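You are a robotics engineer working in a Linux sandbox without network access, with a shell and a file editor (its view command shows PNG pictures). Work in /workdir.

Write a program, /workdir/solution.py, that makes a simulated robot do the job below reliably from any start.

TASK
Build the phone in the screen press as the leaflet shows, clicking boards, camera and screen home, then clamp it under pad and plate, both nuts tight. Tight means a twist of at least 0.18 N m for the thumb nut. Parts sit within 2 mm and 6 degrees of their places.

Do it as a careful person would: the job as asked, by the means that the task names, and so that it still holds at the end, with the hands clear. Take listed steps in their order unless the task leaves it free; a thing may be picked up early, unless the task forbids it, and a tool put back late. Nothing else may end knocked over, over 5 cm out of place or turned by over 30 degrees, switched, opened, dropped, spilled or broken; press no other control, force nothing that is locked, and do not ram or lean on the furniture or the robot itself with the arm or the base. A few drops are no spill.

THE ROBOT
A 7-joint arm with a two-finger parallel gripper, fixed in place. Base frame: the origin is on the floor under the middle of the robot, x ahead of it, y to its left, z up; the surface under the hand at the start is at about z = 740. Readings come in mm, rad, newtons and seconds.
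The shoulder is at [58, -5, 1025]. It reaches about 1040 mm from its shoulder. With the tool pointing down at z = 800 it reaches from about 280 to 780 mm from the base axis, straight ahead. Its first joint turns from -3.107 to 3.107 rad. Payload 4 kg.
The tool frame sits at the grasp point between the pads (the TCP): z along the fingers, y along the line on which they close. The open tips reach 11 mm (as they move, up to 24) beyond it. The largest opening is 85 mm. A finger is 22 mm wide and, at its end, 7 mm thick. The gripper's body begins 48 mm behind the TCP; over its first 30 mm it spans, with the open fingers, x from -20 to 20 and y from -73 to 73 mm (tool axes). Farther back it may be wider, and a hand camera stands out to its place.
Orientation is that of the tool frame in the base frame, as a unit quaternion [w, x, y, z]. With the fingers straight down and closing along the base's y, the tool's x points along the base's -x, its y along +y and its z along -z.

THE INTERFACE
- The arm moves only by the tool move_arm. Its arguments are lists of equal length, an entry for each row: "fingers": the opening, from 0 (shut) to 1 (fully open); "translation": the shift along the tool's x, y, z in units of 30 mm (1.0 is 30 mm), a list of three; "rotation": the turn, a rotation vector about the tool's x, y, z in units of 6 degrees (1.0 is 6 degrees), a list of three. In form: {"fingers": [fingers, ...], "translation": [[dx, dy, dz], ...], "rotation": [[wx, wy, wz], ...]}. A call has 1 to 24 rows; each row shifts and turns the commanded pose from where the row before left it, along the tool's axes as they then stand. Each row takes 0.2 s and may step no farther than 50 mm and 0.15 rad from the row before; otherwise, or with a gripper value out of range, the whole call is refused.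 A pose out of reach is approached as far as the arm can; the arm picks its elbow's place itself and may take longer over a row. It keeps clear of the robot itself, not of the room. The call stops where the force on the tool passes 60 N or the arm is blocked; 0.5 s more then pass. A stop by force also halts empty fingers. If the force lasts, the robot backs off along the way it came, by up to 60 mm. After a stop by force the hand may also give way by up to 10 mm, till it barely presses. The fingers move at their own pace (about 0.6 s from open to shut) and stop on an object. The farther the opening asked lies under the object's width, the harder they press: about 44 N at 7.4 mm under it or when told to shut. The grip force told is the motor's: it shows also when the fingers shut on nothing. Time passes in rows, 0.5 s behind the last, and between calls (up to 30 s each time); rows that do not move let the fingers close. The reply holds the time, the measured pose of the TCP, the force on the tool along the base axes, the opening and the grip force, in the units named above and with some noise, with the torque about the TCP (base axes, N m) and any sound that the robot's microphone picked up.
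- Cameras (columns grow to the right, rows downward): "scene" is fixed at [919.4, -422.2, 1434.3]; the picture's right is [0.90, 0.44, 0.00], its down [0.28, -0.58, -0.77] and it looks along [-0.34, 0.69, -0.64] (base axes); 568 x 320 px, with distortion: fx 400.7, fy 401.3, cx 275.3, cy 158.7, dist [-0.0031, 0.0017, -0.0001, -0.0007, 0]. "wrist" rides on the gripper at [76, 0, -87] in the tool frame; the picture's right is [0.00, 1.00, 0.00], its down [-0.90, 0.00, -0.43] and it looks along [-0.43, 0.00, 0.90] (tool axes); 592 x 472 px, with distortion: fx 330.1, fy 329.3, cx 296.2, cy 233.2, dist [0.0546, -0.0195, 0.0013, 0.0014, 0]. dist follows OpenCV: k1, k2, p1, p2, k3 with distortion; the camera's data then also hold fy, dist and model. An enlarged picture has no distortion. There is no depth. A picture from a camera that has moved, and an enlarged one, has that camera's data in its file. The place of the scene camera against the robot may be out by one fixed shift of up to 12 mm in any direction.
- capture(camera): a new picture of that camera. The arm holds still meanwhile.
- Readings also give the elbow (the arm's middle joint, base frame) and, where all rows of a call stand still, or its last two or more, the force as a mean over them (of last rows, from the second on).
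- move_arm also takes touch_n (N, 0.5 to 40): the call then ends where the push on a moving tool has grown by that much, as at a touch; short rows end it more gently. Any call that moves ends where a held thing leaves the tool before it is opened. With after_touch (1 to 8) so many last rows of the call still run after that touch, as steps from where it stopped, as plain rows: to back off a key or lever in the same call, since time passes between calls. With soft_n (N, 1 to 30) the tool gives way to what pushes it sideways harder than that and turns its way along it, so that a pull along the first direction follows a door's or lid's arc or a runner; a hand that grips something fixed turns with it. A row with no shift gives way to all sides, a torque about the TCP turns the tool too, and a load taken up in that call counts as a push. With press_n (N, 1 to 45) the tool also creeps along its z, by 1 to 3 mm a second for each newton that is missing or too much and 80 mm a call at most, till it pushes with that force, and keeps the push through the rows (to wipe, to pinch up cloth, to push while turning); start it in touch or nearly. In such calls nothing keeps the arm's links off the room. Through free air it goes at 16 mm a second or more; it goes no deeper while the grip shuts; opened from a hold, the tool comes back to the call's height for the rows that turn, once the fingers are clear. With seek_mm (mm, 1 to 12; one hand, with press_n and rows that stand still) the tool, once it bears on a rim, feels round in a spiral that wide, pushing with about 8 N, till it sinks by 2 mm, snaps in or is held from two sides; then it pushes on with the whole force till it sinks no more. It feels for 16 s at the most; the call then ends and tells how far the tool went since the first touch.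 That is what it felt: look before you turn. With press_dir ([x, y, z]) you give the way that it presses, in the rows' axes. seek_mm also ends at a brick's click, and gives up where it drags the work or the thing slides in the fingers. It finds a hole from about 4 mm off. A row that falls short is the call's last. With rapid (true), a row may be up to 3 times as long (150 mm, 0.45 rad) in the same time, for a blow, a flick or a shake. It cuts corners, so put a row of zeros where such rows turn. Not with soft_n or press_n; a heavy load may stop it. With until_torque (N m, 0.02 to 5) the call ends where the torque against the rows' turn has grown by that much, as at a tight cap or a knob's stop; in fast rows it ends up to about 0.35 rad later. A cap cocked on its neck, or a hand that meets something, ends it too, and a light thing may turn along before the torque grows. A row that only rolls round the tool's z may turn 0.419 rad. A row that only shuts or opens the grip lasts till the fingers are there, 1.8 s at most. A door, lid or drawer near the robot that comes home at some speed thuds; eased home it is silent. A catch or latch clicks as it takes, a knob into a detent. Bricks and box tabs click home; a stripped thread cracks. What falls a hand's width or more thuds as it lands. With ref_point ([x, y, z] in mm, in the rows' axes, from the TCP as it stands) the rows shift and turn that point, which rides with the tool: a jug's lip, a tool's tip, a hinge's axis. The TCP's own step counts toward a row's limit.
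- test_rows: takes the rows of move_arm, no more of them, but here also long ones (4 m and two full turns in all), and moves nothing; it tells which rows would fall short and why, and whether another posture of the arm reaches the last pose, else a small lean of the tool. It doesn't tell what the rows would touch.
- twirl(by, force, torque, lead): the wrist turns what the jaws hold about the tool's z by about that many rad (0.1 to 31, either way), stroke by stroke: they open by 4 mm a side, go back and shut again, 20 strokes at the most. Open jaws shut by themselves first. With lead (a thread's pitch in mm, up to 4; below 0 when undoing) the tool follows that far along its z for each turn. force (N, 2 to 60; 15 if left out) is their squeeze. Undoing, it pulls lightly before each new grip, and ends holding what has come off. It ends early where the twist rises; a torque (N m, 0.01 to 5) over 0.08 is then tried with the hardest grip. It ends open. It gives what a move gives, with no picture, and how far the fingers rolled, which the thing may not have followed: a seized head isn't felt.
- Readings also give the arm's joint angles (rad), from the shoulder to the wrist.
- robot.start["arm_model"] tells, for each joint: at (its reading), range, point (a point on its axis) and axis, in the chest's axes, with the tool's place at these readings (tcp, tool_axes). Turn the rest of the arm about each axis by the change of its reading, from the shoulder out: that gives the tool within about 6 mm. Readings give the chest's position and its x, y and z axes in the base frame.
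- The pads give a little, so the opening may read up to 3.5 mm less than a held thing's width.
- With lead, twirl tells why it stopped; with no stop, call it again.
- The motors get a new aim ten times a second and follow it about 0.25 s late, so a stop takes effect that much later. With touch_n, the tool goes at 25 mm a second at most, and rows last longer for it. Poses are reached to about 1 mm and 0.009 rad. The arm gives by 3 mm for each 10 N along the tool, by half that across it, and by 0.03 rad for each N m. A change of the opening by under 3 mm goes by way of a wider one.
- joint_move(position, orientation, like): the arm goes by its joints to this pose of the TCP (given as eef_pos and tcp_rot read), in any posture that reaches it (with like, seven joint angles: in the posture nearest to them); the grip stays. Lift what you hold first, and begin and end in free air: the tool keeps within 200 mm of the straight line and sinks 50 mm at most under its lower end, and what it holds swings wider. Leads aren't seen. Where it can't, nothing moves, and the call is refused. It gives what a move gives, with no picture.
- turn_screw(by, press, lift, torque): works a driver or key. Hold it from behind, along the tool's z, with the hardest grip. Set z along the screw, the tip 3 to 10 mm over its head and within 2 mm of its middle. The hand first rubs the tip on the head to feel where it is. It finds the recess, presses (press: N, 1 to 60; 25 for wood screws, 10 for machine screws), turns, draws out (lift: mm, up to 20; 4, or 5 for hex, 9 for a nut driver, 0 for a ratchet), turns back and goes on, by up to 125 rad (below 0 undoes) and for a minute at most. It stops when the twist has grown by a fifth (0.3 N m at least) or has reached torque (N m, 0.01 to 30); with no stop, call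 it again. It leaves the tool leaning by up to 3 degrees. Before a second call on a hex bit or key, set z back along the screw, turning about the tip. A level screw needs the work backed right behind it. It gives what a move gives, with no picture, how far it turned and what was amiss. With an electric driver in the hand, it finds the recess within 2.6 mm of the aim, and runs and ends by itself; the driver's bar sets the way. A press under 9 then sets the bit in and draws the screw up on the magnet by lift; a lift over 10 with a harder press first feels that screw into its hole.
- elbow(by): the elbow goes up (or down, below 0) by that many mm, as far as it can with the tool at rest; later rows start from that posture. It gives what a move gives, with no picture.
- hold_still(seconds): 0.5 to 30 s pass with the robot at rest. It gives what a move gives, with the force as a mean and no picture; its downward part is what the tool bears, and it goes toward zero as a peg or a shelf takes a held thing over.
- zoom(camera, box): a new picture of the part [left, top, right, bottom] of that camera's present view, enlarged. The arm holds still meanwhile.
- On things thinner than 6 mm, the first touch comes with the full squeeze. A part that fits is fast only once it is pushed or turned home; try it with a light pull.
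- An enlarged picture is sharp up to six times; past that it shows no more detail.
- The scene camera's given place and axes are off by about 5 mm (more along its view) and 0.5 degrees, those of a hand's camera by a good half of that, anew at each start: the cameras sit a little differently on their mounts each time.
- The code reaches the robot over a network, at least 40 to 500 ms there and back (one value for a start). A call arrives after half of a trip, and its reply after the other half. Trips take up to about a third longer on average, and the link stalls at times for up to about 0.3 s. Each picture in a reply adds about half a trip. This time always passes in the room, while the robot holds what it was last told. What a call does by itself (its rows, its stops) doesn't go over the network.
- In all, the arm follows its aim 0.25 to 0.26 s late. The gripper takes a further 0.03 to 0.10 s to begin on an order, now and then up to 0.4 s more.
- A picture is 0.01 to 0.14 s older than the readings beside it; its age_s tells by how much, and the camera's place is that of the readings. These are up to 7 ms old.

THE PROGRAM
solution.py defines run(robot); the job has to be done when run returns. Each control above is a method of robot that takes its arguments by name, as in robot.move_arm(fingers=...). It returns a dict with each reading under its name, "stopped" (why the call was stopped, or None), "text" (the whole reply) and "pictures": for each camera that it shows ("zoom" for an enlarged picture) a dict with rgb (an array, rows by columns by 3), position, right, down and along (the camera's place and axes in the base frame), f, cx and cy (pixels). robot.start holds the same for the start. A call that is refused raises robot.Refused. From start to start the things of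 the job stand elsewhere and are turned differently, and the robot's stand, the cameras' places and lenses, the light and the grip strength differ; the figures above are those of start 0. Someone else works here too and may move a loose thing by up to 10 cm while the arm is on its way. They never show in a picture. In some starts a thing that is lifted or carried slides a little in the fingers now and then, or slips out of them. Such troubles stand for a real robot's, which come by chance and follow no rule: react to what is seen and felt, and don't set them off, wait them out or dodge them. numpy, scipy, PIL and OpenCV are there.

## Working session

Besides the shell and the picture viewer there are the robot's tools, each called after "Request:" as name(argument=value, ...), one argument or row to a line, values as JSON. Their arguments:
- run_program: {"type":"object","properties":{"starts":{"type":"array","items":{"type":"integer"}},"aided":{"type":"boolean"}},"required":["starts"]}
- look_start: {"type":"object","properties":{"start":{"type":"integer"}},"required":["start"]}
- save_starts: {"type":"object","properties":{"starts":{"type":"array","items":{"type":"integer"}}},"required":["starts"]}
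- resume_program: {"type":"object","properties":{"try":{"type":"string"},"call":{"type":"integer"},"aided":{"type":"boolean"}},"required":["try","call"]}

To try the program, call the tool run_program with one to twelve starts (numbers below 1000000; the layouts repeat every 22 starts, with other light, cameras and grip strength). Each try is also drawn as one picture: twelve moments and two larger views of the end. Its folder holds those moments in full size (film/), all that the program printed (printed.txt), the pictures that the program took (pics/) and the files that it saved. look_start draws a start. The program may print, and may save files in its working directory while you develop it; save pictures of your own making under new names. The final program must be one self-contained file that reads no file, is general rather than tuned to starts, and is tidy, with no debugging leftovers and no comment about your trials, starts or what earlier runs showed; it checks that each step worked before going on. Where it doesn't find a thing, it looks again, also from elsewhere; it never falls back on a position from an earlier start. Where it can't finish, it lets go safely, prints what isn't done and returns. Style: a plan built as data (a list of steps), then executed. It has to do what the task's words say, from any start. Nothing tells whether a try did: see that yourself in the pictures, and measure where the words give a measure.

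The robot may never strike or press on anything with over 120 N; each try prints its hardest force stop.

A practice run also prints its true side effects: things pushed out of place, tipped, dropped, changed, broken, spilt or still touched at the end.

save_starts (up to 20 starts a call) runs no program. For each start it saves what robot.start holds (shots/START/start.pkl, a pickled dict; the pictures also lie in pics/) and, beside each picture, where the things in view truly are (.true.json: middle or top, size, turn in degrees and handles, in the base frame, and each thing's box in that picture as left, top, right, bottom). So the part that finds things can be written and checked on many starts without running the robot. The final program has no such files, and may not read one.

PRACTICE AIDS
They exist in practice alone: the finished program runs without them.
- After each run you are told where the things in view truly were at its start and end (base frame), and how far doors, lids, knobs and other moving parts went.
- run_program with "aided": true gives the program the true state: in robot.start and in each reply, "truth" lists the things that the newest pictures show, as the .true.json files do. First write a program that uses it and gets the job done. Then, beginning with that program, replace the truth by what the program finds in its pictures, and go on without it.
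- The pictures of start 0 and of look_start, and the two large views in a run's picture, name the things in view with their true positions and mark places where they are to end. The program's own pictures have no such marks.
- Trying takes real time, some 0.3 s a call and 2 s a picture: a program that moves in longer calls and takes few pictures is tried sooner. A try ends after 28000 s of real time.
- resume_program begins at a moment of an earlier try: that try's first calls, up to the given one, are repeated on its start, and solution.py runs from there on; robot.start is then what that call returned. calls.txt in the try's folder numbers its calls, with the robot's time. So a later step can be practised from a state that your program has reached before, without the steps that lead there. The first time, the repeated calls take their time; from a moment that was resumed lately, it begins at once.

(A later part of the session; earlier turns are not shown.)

View /workdir/v/a.png

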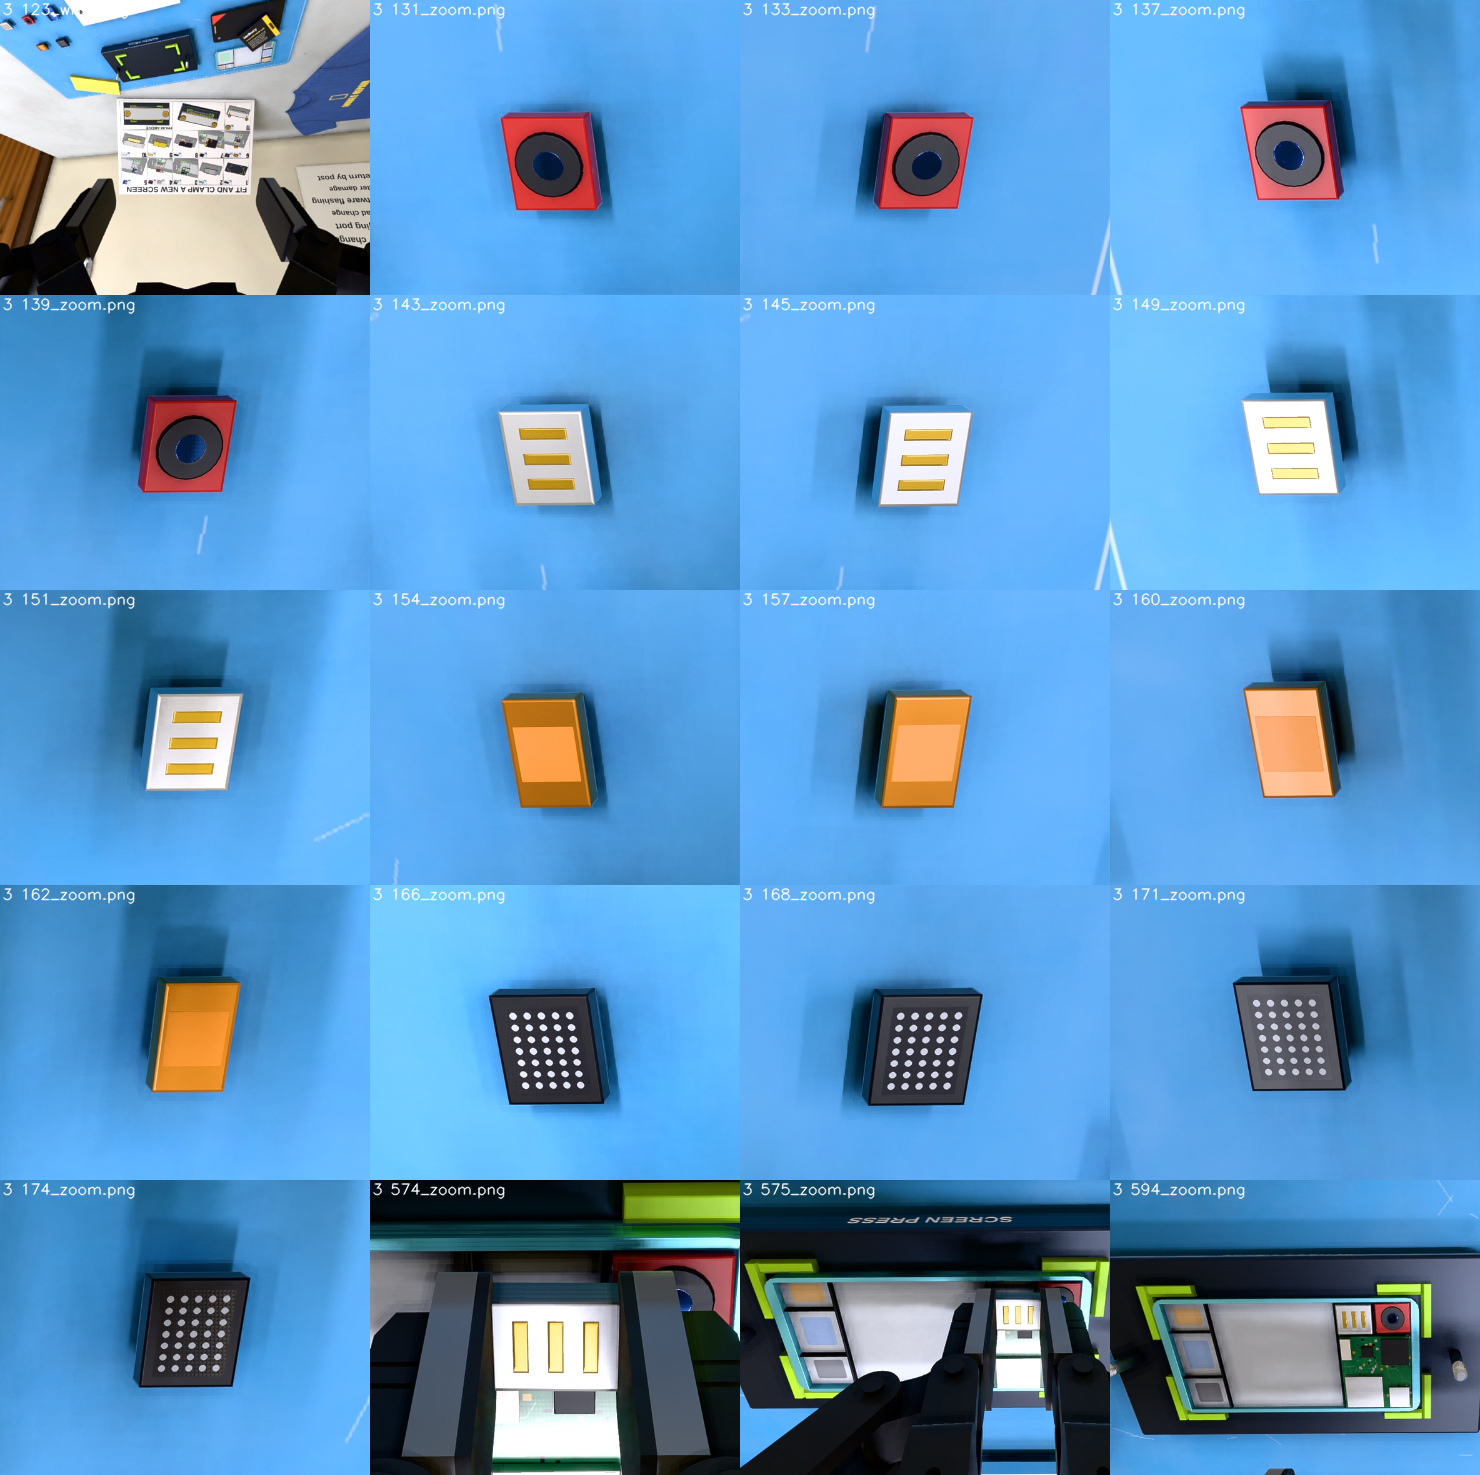

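View /workdir/v/b.png

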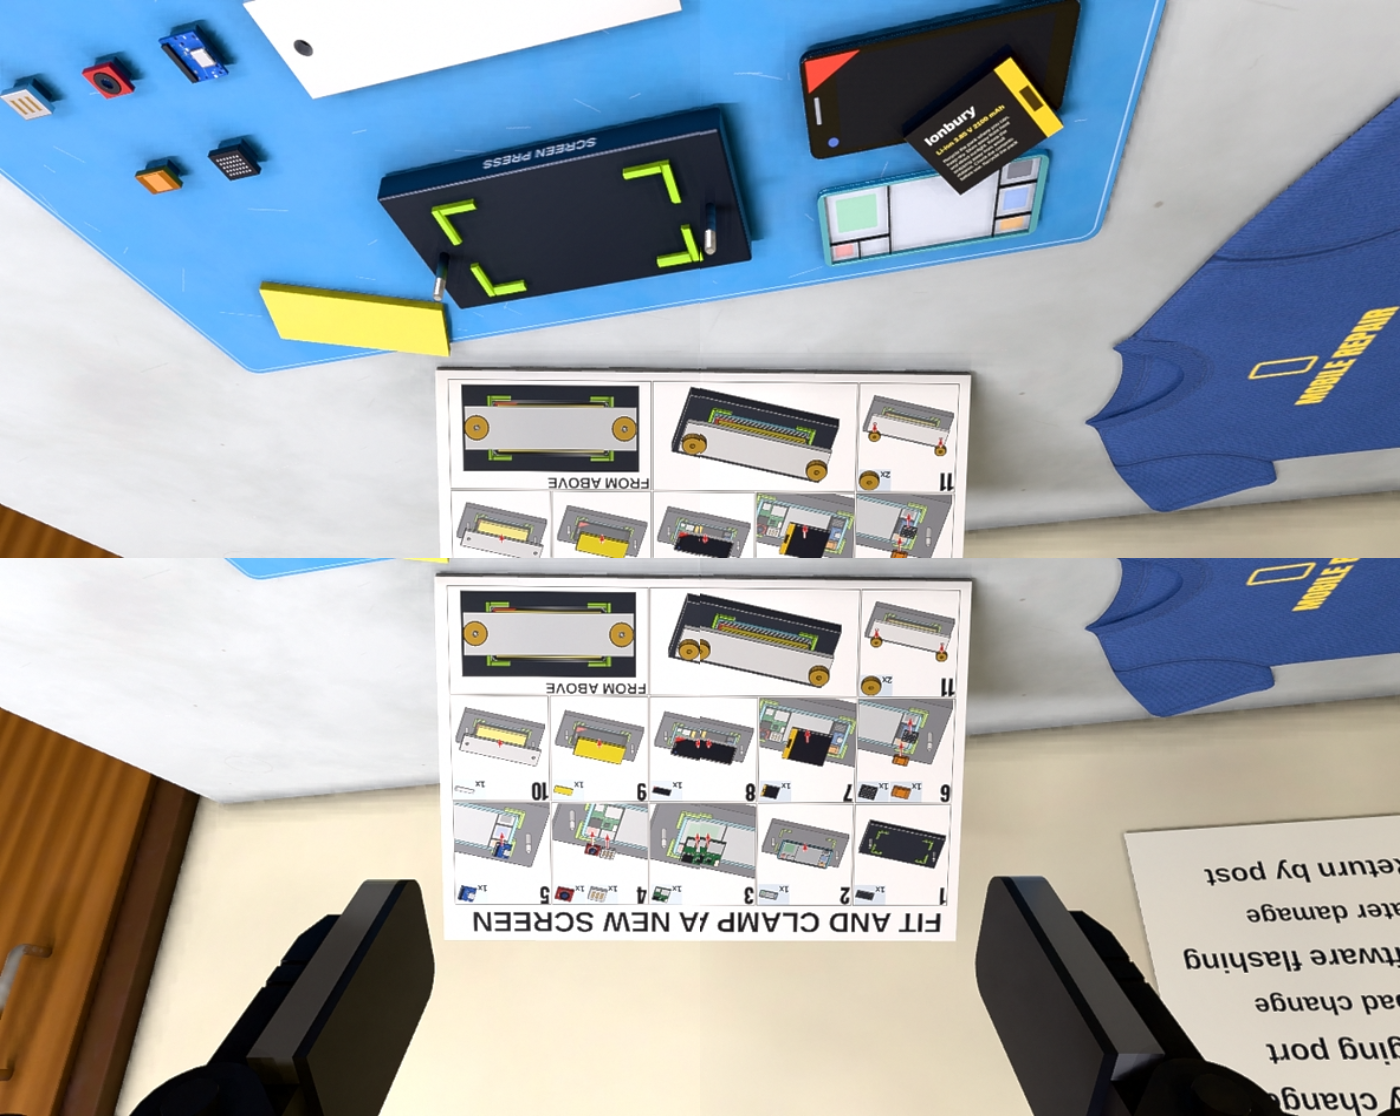

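```bash
cd /workdir; ls; wc -l src/*.py; cat build.sh
```

```text
base_explore.py
benchlib.py
build.sh
cal0.py
cases.pkl
corr0.npy
dev_base.py
dev_collect.py
dev_exp.py
dev_survey.py
dev_tail.py
droplib.py
e1.py
e2.py
ed.py
fits.pkl
h1.txt
h2.txt
harness.py
lay.py
montage.py
o1.py
o2.py
o3.py
o4.py
offl.py
offlib.py
pics
py
runs
shots
show.sh
solution.py
src
src_v1
src_v2
src_v3
src_v4
src_v5
src_v6
start0
sum.sh
t1.py
t10.py
t11.py
t12.py
t13.py
t14.py
t15.py
t2.py
t3.py
t4.py
t5.py
t6.py
t7.py
t8.py
t9.py
t_abs.py
t_abs2.py
t_back.py
t_bad.py
t_cal.py
t_case.py
t_dbg.py
t_drop.py
t_fake.py
t_far.py
t_fp.py
t_h.py
t_ident.py
t_loc.py
t_look.py
t_mv.py
t_nut2.py
t_nut3.py
t_pad.py
t_pics.py
t_show.py
t_side.py
t_solid.py
t_true.py
t_van.py
v
x_drop.py
x_flip.py
x_pop.py
x_stress.py
x_stress2.py
x_tight.py
   147 src/10_geometry.py
   294 src/20_arm.py
   288 src/30_models.py
   485 src/40_vision.py
   193 src/50_bench.py
   251 src/60_finder.py
   384 src/70_hands.py
   393 src/80_job.py
  2435 total
#!/bin/bash
# dev: with notes; final: notes stripped
cd /workdir
if [ "$1" = final ]; then cat src/*.py | grep -v -E '^\s*note\(' > solution.py; else cat src/*.py dev_tail.py $1 > solution.py; fi
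python -c "import solution" && wc -l solution.py
```

```bash
cd /workdir; cat src/80_job.py
```

```text
# ------------------------------------------------------------------ the plan

@dataclass(frozen=True)
class Step:
    """One step of the leaflet.

    `place` is where the thing belongs on the thing named by `on`, `period` the
    turn after which it fits there again, `depths` how far down its sides it may
    be gripped, `start` the height from which it is lowered by feel, and `pushes`
    the spots on it that are then pushed.
    """
    action: str
    thing: str = None
    on: str = "housing"
    place: tuple = None
    period: int = 360
    depths: tuple = (3.1,)
    start: float = 4.5
    slack: float = 1.85
    pushes: tuple = ((0, 0, PART_HEIGHT),)
    clicks: bool = False
    tries: int = 10

    def __str__(self):
        return self.action.replace("_", " ") + (f" ({self.thing})" if self.thing else "")


SCREEN_TOP = PRESS_TOP + 10.1
PLATE_TOP = SCREEN_TOP + 16
NUT_ON_STUD = STUD_TOP - 1.6
NUT_OPENING = 38.0
TIGHT, MOST_TWIST = 0.21, 0.5
IN_PLACE = 1.3
PUSHES = (8, 18, 30)

PLAN = [
    Step("get_bearings"),
    Step("seat", "housing", "press", (0, 0, PRESS_TOP), depths=(3.6,), start=6, slack=1.0, pushes=((-8, 0, FLOOR),)),
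    Step("seat", "main board", place=(41.85, -8.15, FLOOR), clicks=True),
    Step("seat", "card reader", place=(32.65, 20.4, FLOOR)),
    Step("seat", "camera", place=(51.4, 20.4, FLOOR), clicks=True),
    Step("seat", "charging board", place=(-49.75, 1.85, FLOOR), clicks=True),
    Step("seat", "motor", place=(-49.75, 21.1, FLOOR)),
    Step("seat", "speaker", place=(-49.75, -19.45, FLOOR)),
    Step("seat", "battery", place=(-8.05, 0, FLOOR)),
    Step("seat", "screen", place=(0, 0, RIM_TOP), depths=(4.2, 3.4), pushes=((-40, 0, 4.8), (40, 0, 4.8)), clicks=True),
    Step("seat", "pad", "press", (0, 0, SCREEN_TOP), period=180, depths=(5.5, 4.5), slack=1.5, pushes=()),
    Step("seat", "plate", "press", (0, 0, SCREEN_TOP + 8), depths=(6,), start=18, slack=1.5, pushes=()),
    Step("run_down", "nut 1", "press", (-STUD_X, 0, NUT_ON_STUD), period=30, start=4, slack=0.8),
    Step("run_down", "nut 2", "press", (STUD_X, 0, NUT_ON_STUD), period=30, start=4, slack=0.8),
    Step("tighten", tries=3),
    Step("check_clips", tries=2),
]

# The order of the first looks: what may lie on top of other things comes before them.
THINGS = ["battery", "main board", "housing", "screen", "plate", "charging board", "camera", "card reader",
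          "motor", "speaker", "pad", "nut 1", "nut 2"]


class Job:
    """Carries out the steps, and raises Trouble for one that did not work."""

    def __init__(self, robot):
        self.arm, self.bench = Arm(robot), Bench(THINGS)
        self.eyes = Eyes(robot, self.arm, self.bench)
        self.finder = Finder(robot, self.arm, self.bench, self.eyes)
        self.hands = Hands(self.arm, self.bench, self.eyes)
        self.things = self.bench.things
        self.done = set()
        self.clicked = set()

    def get_bearings(self, step):
        self.finder.get_bearings()

    def places(self, step):
        """The poses in which the thing is in its place."""
        return [self.things[step.on].pose @ shift(*step.place) @ turn(Z, angle) for angle in range(0, 360, step.period)]

    def nearest_place(self, step, pose):
        return min(self.places(step), key=lambda place: angle_between(place, pose))

    def near_place(self, step, pose, across, upright):
        miss = difference(self.nearest_place(step, pose), pose)
        return np.linalg.norm(miss[:2]) < across and abs(miss[2]) < upright and abs(math.degrees(miss[5])) < 3 * across

    def direct_way(self, step):
        """The best grip that both picks the thing up and puts it in place: grip, pose and lack of finger room."""
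        thing, hands = self.things[step.thing], self.hands
        if not thing.face_up:
            return None
        if isinstance(thing.model, Nut):
            grips = [nut_grip(thing.model, angle, 0) for angle in range(0, 360, 30)] if thing.grounded else []
        elif step.on == "press":
            grips = flat_grips(thing.model, step.depths, (0, 15, -15)) if tilt_of(thing.pose) < 12 else []
        else:
            grips = flat_grips(thing.model, step.depths) if thing.grounded else []
        relief, ways = self.bench.relief(thing), []
        for grip in [grip for grip in grips if hands.can_pick(thing, grip, relief)][:12]:
            for place in self.places(step):
                lack = max(-hands.room(grip, place, relief, grip.width + 5), 0)
                if lack < 3.2:
                    wrist = abs(self.arm.posture(grip.tool(place))[6])
                    ways.append((grip.cost + 3 * lack + angle_between(thing.pose, place) / 200 + wrist / 4,
                                 grip, place, lack))
        return min(ways, key=lambda way: way[0])[1:] if ways else None

    def move_one(self, things):
        """Put aside the first of the things that can be moved; tells whether there was one or it had gone already."""
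        for thing in things:
            before = thing.middle
            if self.finder.search(thing):
                if np.linalg.norm(thing.middle - before) > 15:
                    return True
                if self.hands.move_aside(thing):
                    self.finder.find(thing)
                    return True
        return False

    def choose_way(self, step):
        """Clear the press and free the thing, one move at a time, until there is a direct way into its place."""
        bench, thing = self.bench, self.things[step.thing]
        for _ in range(10):
            awkward = next((other for other in bench.near(bench.press, -3) if other is not thing), thing)
            if not self.move_one(bench.pile_on(awkward)):
                if awkward is thing and (way := self.direct_way(step)):
                    return way
                neighbours = [one for other in bench.near(awkward, 30) for one in (*bench.pile_on(other), other)]
                if not self.move_one(dict.fromkeys([awkward, *neighbours])):
                    self.hands.shove(awkward)
                    self.finder.find(awkward)
            self.finder.find(thing)
        raise Trouble(f"the {thing.name} does not come to lie in a way that suits")

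    def fetch(self, step):
        """Pick the thing up and hold it over its place; gives that place and the lack of finger room there."""
        thing = self.things[step.thing]
        grip, place, lack = self.choose_way(step)
        self.hands.pick(thing, grip)
        self.hands.bring(place, step.start + 4.5)
        self.hands.gauge()
        base = self.things[step.on]
        view = self.eyes.snap(outline_of(base.model, base.pose))
        view = view.without([thing] + [other for other in self.bench.higher(base, base.pose) if other.fitted])
        pose, quality = fit_level(base.model, base.pose, [view], 2.5)
        note('   base', base.name, 'q', quality, difference(base.pose, pose)[[0, 1, 5]] * (1, 1, 57), 'lack', lack)
        if base is self.bench.press and quality < 0.12:
            raise Trouble("the press is no longer where it was seen")
        if base is not self.bench.press and quality > 0.4:
            place, base.pose = pose @ inverse(base.pose) @ place, pose
        return place, lack

    def undo(self, step):
        """Mark a step as one that has to be done again."""
        thing = self.things[step.thing]
        thing.fitted = False
        self.clicked.discard(thing)
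        self.done.discard(step)

    def push_home(self, step, force):
        """Push on the thing in its place; tells whether it is all the way down."""
        place = self.nearest_place(step, self.things[step.thing].pose)
        heights = [self.hands.push(place @ shift(*spot), force) for spot in step.pushes]
        if any(abs(height) > 2.0 for height in heights):
            self.undo(step)
            raise Trouble(f"the {step.thing} does not lie flat in its place")
        return all(height < 0.9 for height in heights)

    def seat(self, step):
        """Lay the thing in its place and push it home."""
        thing, arm = self.things[step.thing], self.arm
        snaps = arm.snaps
        try:
            if thing not in self.clicked:
                self.finder.find(thing)
                if not (thing.face_up and self.near_place(step, thing.pose, IN_PLACE, 1.0)):
                    place, lack = self.fetch(step)
                    if self.hands.lower(place, step.start, max(step.slack, 0.6 + lack)) and not step.pushes:
                        self.hands.align(place)
                    self.hands.let_go()
            if not any(self.push_home(step, force) and (not step.clicks or arm.snaps > snaps or thing in self.clicked)
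                       for force in PUSHES):
                if step.clicks and thing.model.symmetric and arm.snaps == snaps and thing not in self.clicked:
                    thing.pose = thing.pose @ turn(Z, 180)
                    raise Trouble(f"the {thing.name} does not click, so it may be the wrong way round")
                raise Trouble(f"the {thing.name} does not go home")
        finally:
            if step.clicks and arm.snaps > snaps:
                self.clicked.add(thing)
        thing.pose, thing.fitted = self.nearest_place(step, thing.pose), True
        self.check_assembly(step)
        self.reclip()

    def unclipped(self):
        """Whether a part that clicked home was heard to come loose again."""
        return self.arm.snaps - self.arm.pops < len(self.clicked)

    def reclip(self):
        """Push on the parts that have clicked and still lie open, as long as one of them is loose."""
        for force, step in itertools.product(PUSHES, reversed(PLAN)):
            thing = self.things.get(step.thing)
            if self.unclipped() and thing in self.clicked and not self.bench.lying_on(thing):
                self.push_home(step, force)

    def still_in_place(self, step, views):
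        thing = self.things[step.thing]
        on_top = [other for other in self.bench.lying_on(thing) if other.fitted]
        if any(other.model.radius > 0.8 * thing.model.radius for other in on_top):
            return True
        pose, quality = fit_level(thing.model, thing.pose, [view.without(on_top) for view in views], 2.5)
        note('   check', thing.name, 'q', quality, (inverse(self.nearest_place(step, pose)) @ pose)[:2, 3]) if step not in self.done or quality < 0.3 else None
        if quality > 0.22 and self.near_place(step, pose, IN_PLACE, 1.0):
            thing.pose = pose
            return True
        return bool(on_top) or (thing in self.clicked and not self.unclipped()) or any(
            self.finder.adopt(thing, [self.finder.observe(thing, pose, 5, aside)]) and thing.face_up
            and self.near_place(step, thing.pose, IN_PLACE, 1.5)
            for aside in (0, 60))

    def check_assembly(self, latest):
        """Look at all that shows in the press; a step whose thing is out of place has to be done again."""
        views = self.finder.review()
        for step in PLAN:
            if step.action == "seat" and (step in self.done or step is latest) and not self.still_in_place(step, views):
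                self.undo(step)
        if not self.things[latest.thing].fitted:
            raise Trouble(f"the {latest.thing} is not in its place")

    def height_on_stud(self, step):
        """How high the nut is seen above the plate."""
        nut, press = self.things[step.thing], self.bench.press
        views = self.eyes.look(nut.middle, 24)
        starts = [press.pose @ shift(step.place[0], 0, z) for z in np.arange(PLATE_TOP, STUD_TOP + 1, 2)]
        pose, quality = true_way_up(nut.model, views, *best_of(fit(nut.model, start, views, 1.5, 5, 3) for start in starts))
        x, y, z = carry(inverse(press.pose), place_of(pose))
        note('   nut on stud q', quality, np.array([x, y, z - PLATE_TOP]), tilt_of(pose), against_truth(nut, pose))
        if quality < SURE or math.hypot(x - step.place[0], y) > 3 or tilt_of(pose) > 8:
            raise Trouble(f"the {nut.name} is not on its stud")
        nut.pose = level_pose(place_of(pose), yaw_of(press.pose))
        return z - PLATE_TOP

    def reach_for(self, nut, yaw):
        """Set the open fingers round a nut that is on its stud."""
        arm, tool = self.arm, nut_grip(nut.model, yaw, 0).tool(nut.pose)
        arm.set_gap(NUT_OPENING)
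        arm.travel(shift(z=14) @ tool, self.bench.relief(), headroom=4)
        if arm.line(tool, touch_n=5)["stopped"]:
            raise Trouble(f"the fingers met something beside the {nut.name}")
        arm.settle(tool)

    def spin_down(self, nut, depth):
        """Turn the nut that much farther down its thread, or until it resists."""
        if not self.hands.held:
            self.reach_for(nut, -90)
        self.hands.held = self.hands.grip = None
        if self.arm.twirl(2 * math.pi * depth / THREAD_PITCH):
            nut.pose = shift(z=-depth) @ nut.pose
        self.arm.set_gap(NUT_OPENING)
        self.arm.rise(20)

    def run_down(self, step):
        """Start the nut on its stud and turn it down, but not yet onto the plate."""
        nut, press = self.things[step.thing], self.bench.press
        self.finder.find(nut)
        miss = place_of(nut.pose) - carry(press.pose, step.place)
        if np.linalg.norm(flat(miss)) > 4 or miss[2] > -1.0 or tilt_of(nut.pose) > 15:
            place, _ = self.fetch(step)
            if not self.hands.lower(place, step.start, step.slack):
                raise Trouble(f"the {nut.name} does not settle on its stud")
            nut.pose = level_pose(place_of(self.hands.lie()), yaw_of(press.pose))
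            self.spin_down(nut, 2.5)
        for _ in range(4):
            height = self.height_on_stud(step)
            if height < 2.7:
                nut.fitted = True
                return
            self.spin_down(nut, height - 1.9)
        raise Trouble(f"the {nut.name} does not go down its stud")

    def feel_nuts(self, nuts):
        """How high the nuts are above the plate, by touch."""
        for nut in nuts:
            nut.pose = shift(z=self.hands.feel_height(nut.pose @ shift(z=nut.model.size[2]))) @ nut.pose
        heights = [nut.pose[2, 3] - self.bench.press.pose[2, 3] - PLATE_TOP for nut in nuts]
        note('   nut heights', np.array(heights))
        return heights

    def level_nuts(self, nuts):
        """Bring both nuts to one height, just clear of the plate, so that they will not tilt it."""
        for _ in range(4):
            heights = self.feel_nuts(nuts)
            level = np.clip(min(heights), 0.0, 0.2)
            if max(heights) < level + 0.25:
                return
            for nut, height in zip(nuts, heights):
                if height > level + 0.1:
                    self.spin_down(nut, height - level)

    def wring(self, nut):
        """Turn the nut a little with the hardest grip; gives the greatest twist and whether the nut held fast."""
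        arm = self.arm
        self.reach_for(nut, -45)
        arm.set_gap(0)
        if abs(arm.gap - nut.model.size[0]) > 3.5:
            raise Trouble(f"the {nut.name} is not between the fingers")
        twist, forced = arm.wring(MOST_TWIST)
        arm.set_gap(NUT_OPENING)
        arm.rise(20)
        return twist, twist > MOST_TWIST or forced > 0.9

    def tighten(self, step):
        """Tighten the nuts by turns, until each has withstood a tight twist three times since it last turned."""
        nuts = [self.things[other.thing] for other in PLAN if other.action == "run_down"]
        self.finder.review()
        self.level_nuts(nuts)
        held = dict.fromkeys(nuts, 0)
        for _ in range(18):
            for nut in [nut for nut in nuts if held[nut] < 3]:
                twist, fast = self.wring(nut)
                held[nut] = held[nut] + (twist > TIGHT) if fast else 0
                if fast:
                    self.finder.review()
        if min(held.values()) < 3 or max(self.feel_nuts(nuts)) > 0.5:
            raise Trouble("the nuts do not come tight on the plate")

    def check_clips(self, step):
        """Push on the plate if a clip has let go under it."""
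        if self.unclipped():
            self.hands.push(self.bench.press.pose @ shift(z=PLATE_TOP), max(PUSHES))
        if self.unclipped():
            raise Trouble("a part has come unclipped under the plate")

    def free_hand(self):
        """Put down what is still held, and rise clear."""
        arm, hands = self.arm, self.hands
        thing = hands.held
        arm.aim = arm.pose
        if hands.holds():
            arm.rise(6)
            rest = hands.resting_place(thing, hands.grip, self.bench.free_spots(thing), self.bench.relief(thing))
            if rest is None:
                arm.touch_down(80)
                hands.let_go()
            else:
                hands.set_down(rest)
        elif arm.grip > 5 and arm.gap > 3:
            arm.touch_down(80)
            arm.set_gap(arm.gap + 10)
        if hands.held:
            ground = self.bench.relief(thing).heights(thing.middle[None])[0]
            thing.pose, thing.tumbled = level_pose((*thing.middle[:2], ground), yaw_of(thing.pose)), True
            hands.held = hands.grip = None
        arm.rise(15)

    @staticmethod
    def attempt(title, action, *arguments):
        """Tells whether the action went through."""
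        try:
            action(*arguments)
        except Exception as error:
            print(f"{title}: {error}")
            note(traceback.format_exc()[-350:]) if not isinstance(error, Trouble) else None
            return False
        return True

    def recover(self):
        """After a mishap: get the hand free, look for what it held, and see whether the press still stands where it did."""
        thing = self.hands.held
        any(self.attempt("letting go", self.free_hand) for _ in range(3))
        if thing:
            self.attempt("looking round", self.finder.find, thing)
        if PLAN[0] in self.done:
            self.attempt("looking at the press", self.finder.review)

    def withdraw(self):
        self.free_hand()
        if self.bench.leaflet is not None:
            self.arm.open_clear(self.bench.relief())
            self.arm.travel(self.bench.board @ shift(0, -90, 230) @ pointing_down(-90), self.bench.relief())


def run(robot):
    job = Job(robot)
    tries = {step: step.tries for step in PLAN}
    while (step := next((step for step in PLAN if step not in job.done), None)) and tries[step]:
        tries[step] -= 1
        note('==', step, clock())
        if job.attempt(step, getattr(job, step.action), step):
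            job.done.add(step)
        else:
            job.recover()
    job.attempt("withdrawing", job.withdraw)
    left = [str(step) for step in PLAN if step not in job.done]
    print("Not done: " + ", ".join(left) if left else "The phone is built and clamped.")
```

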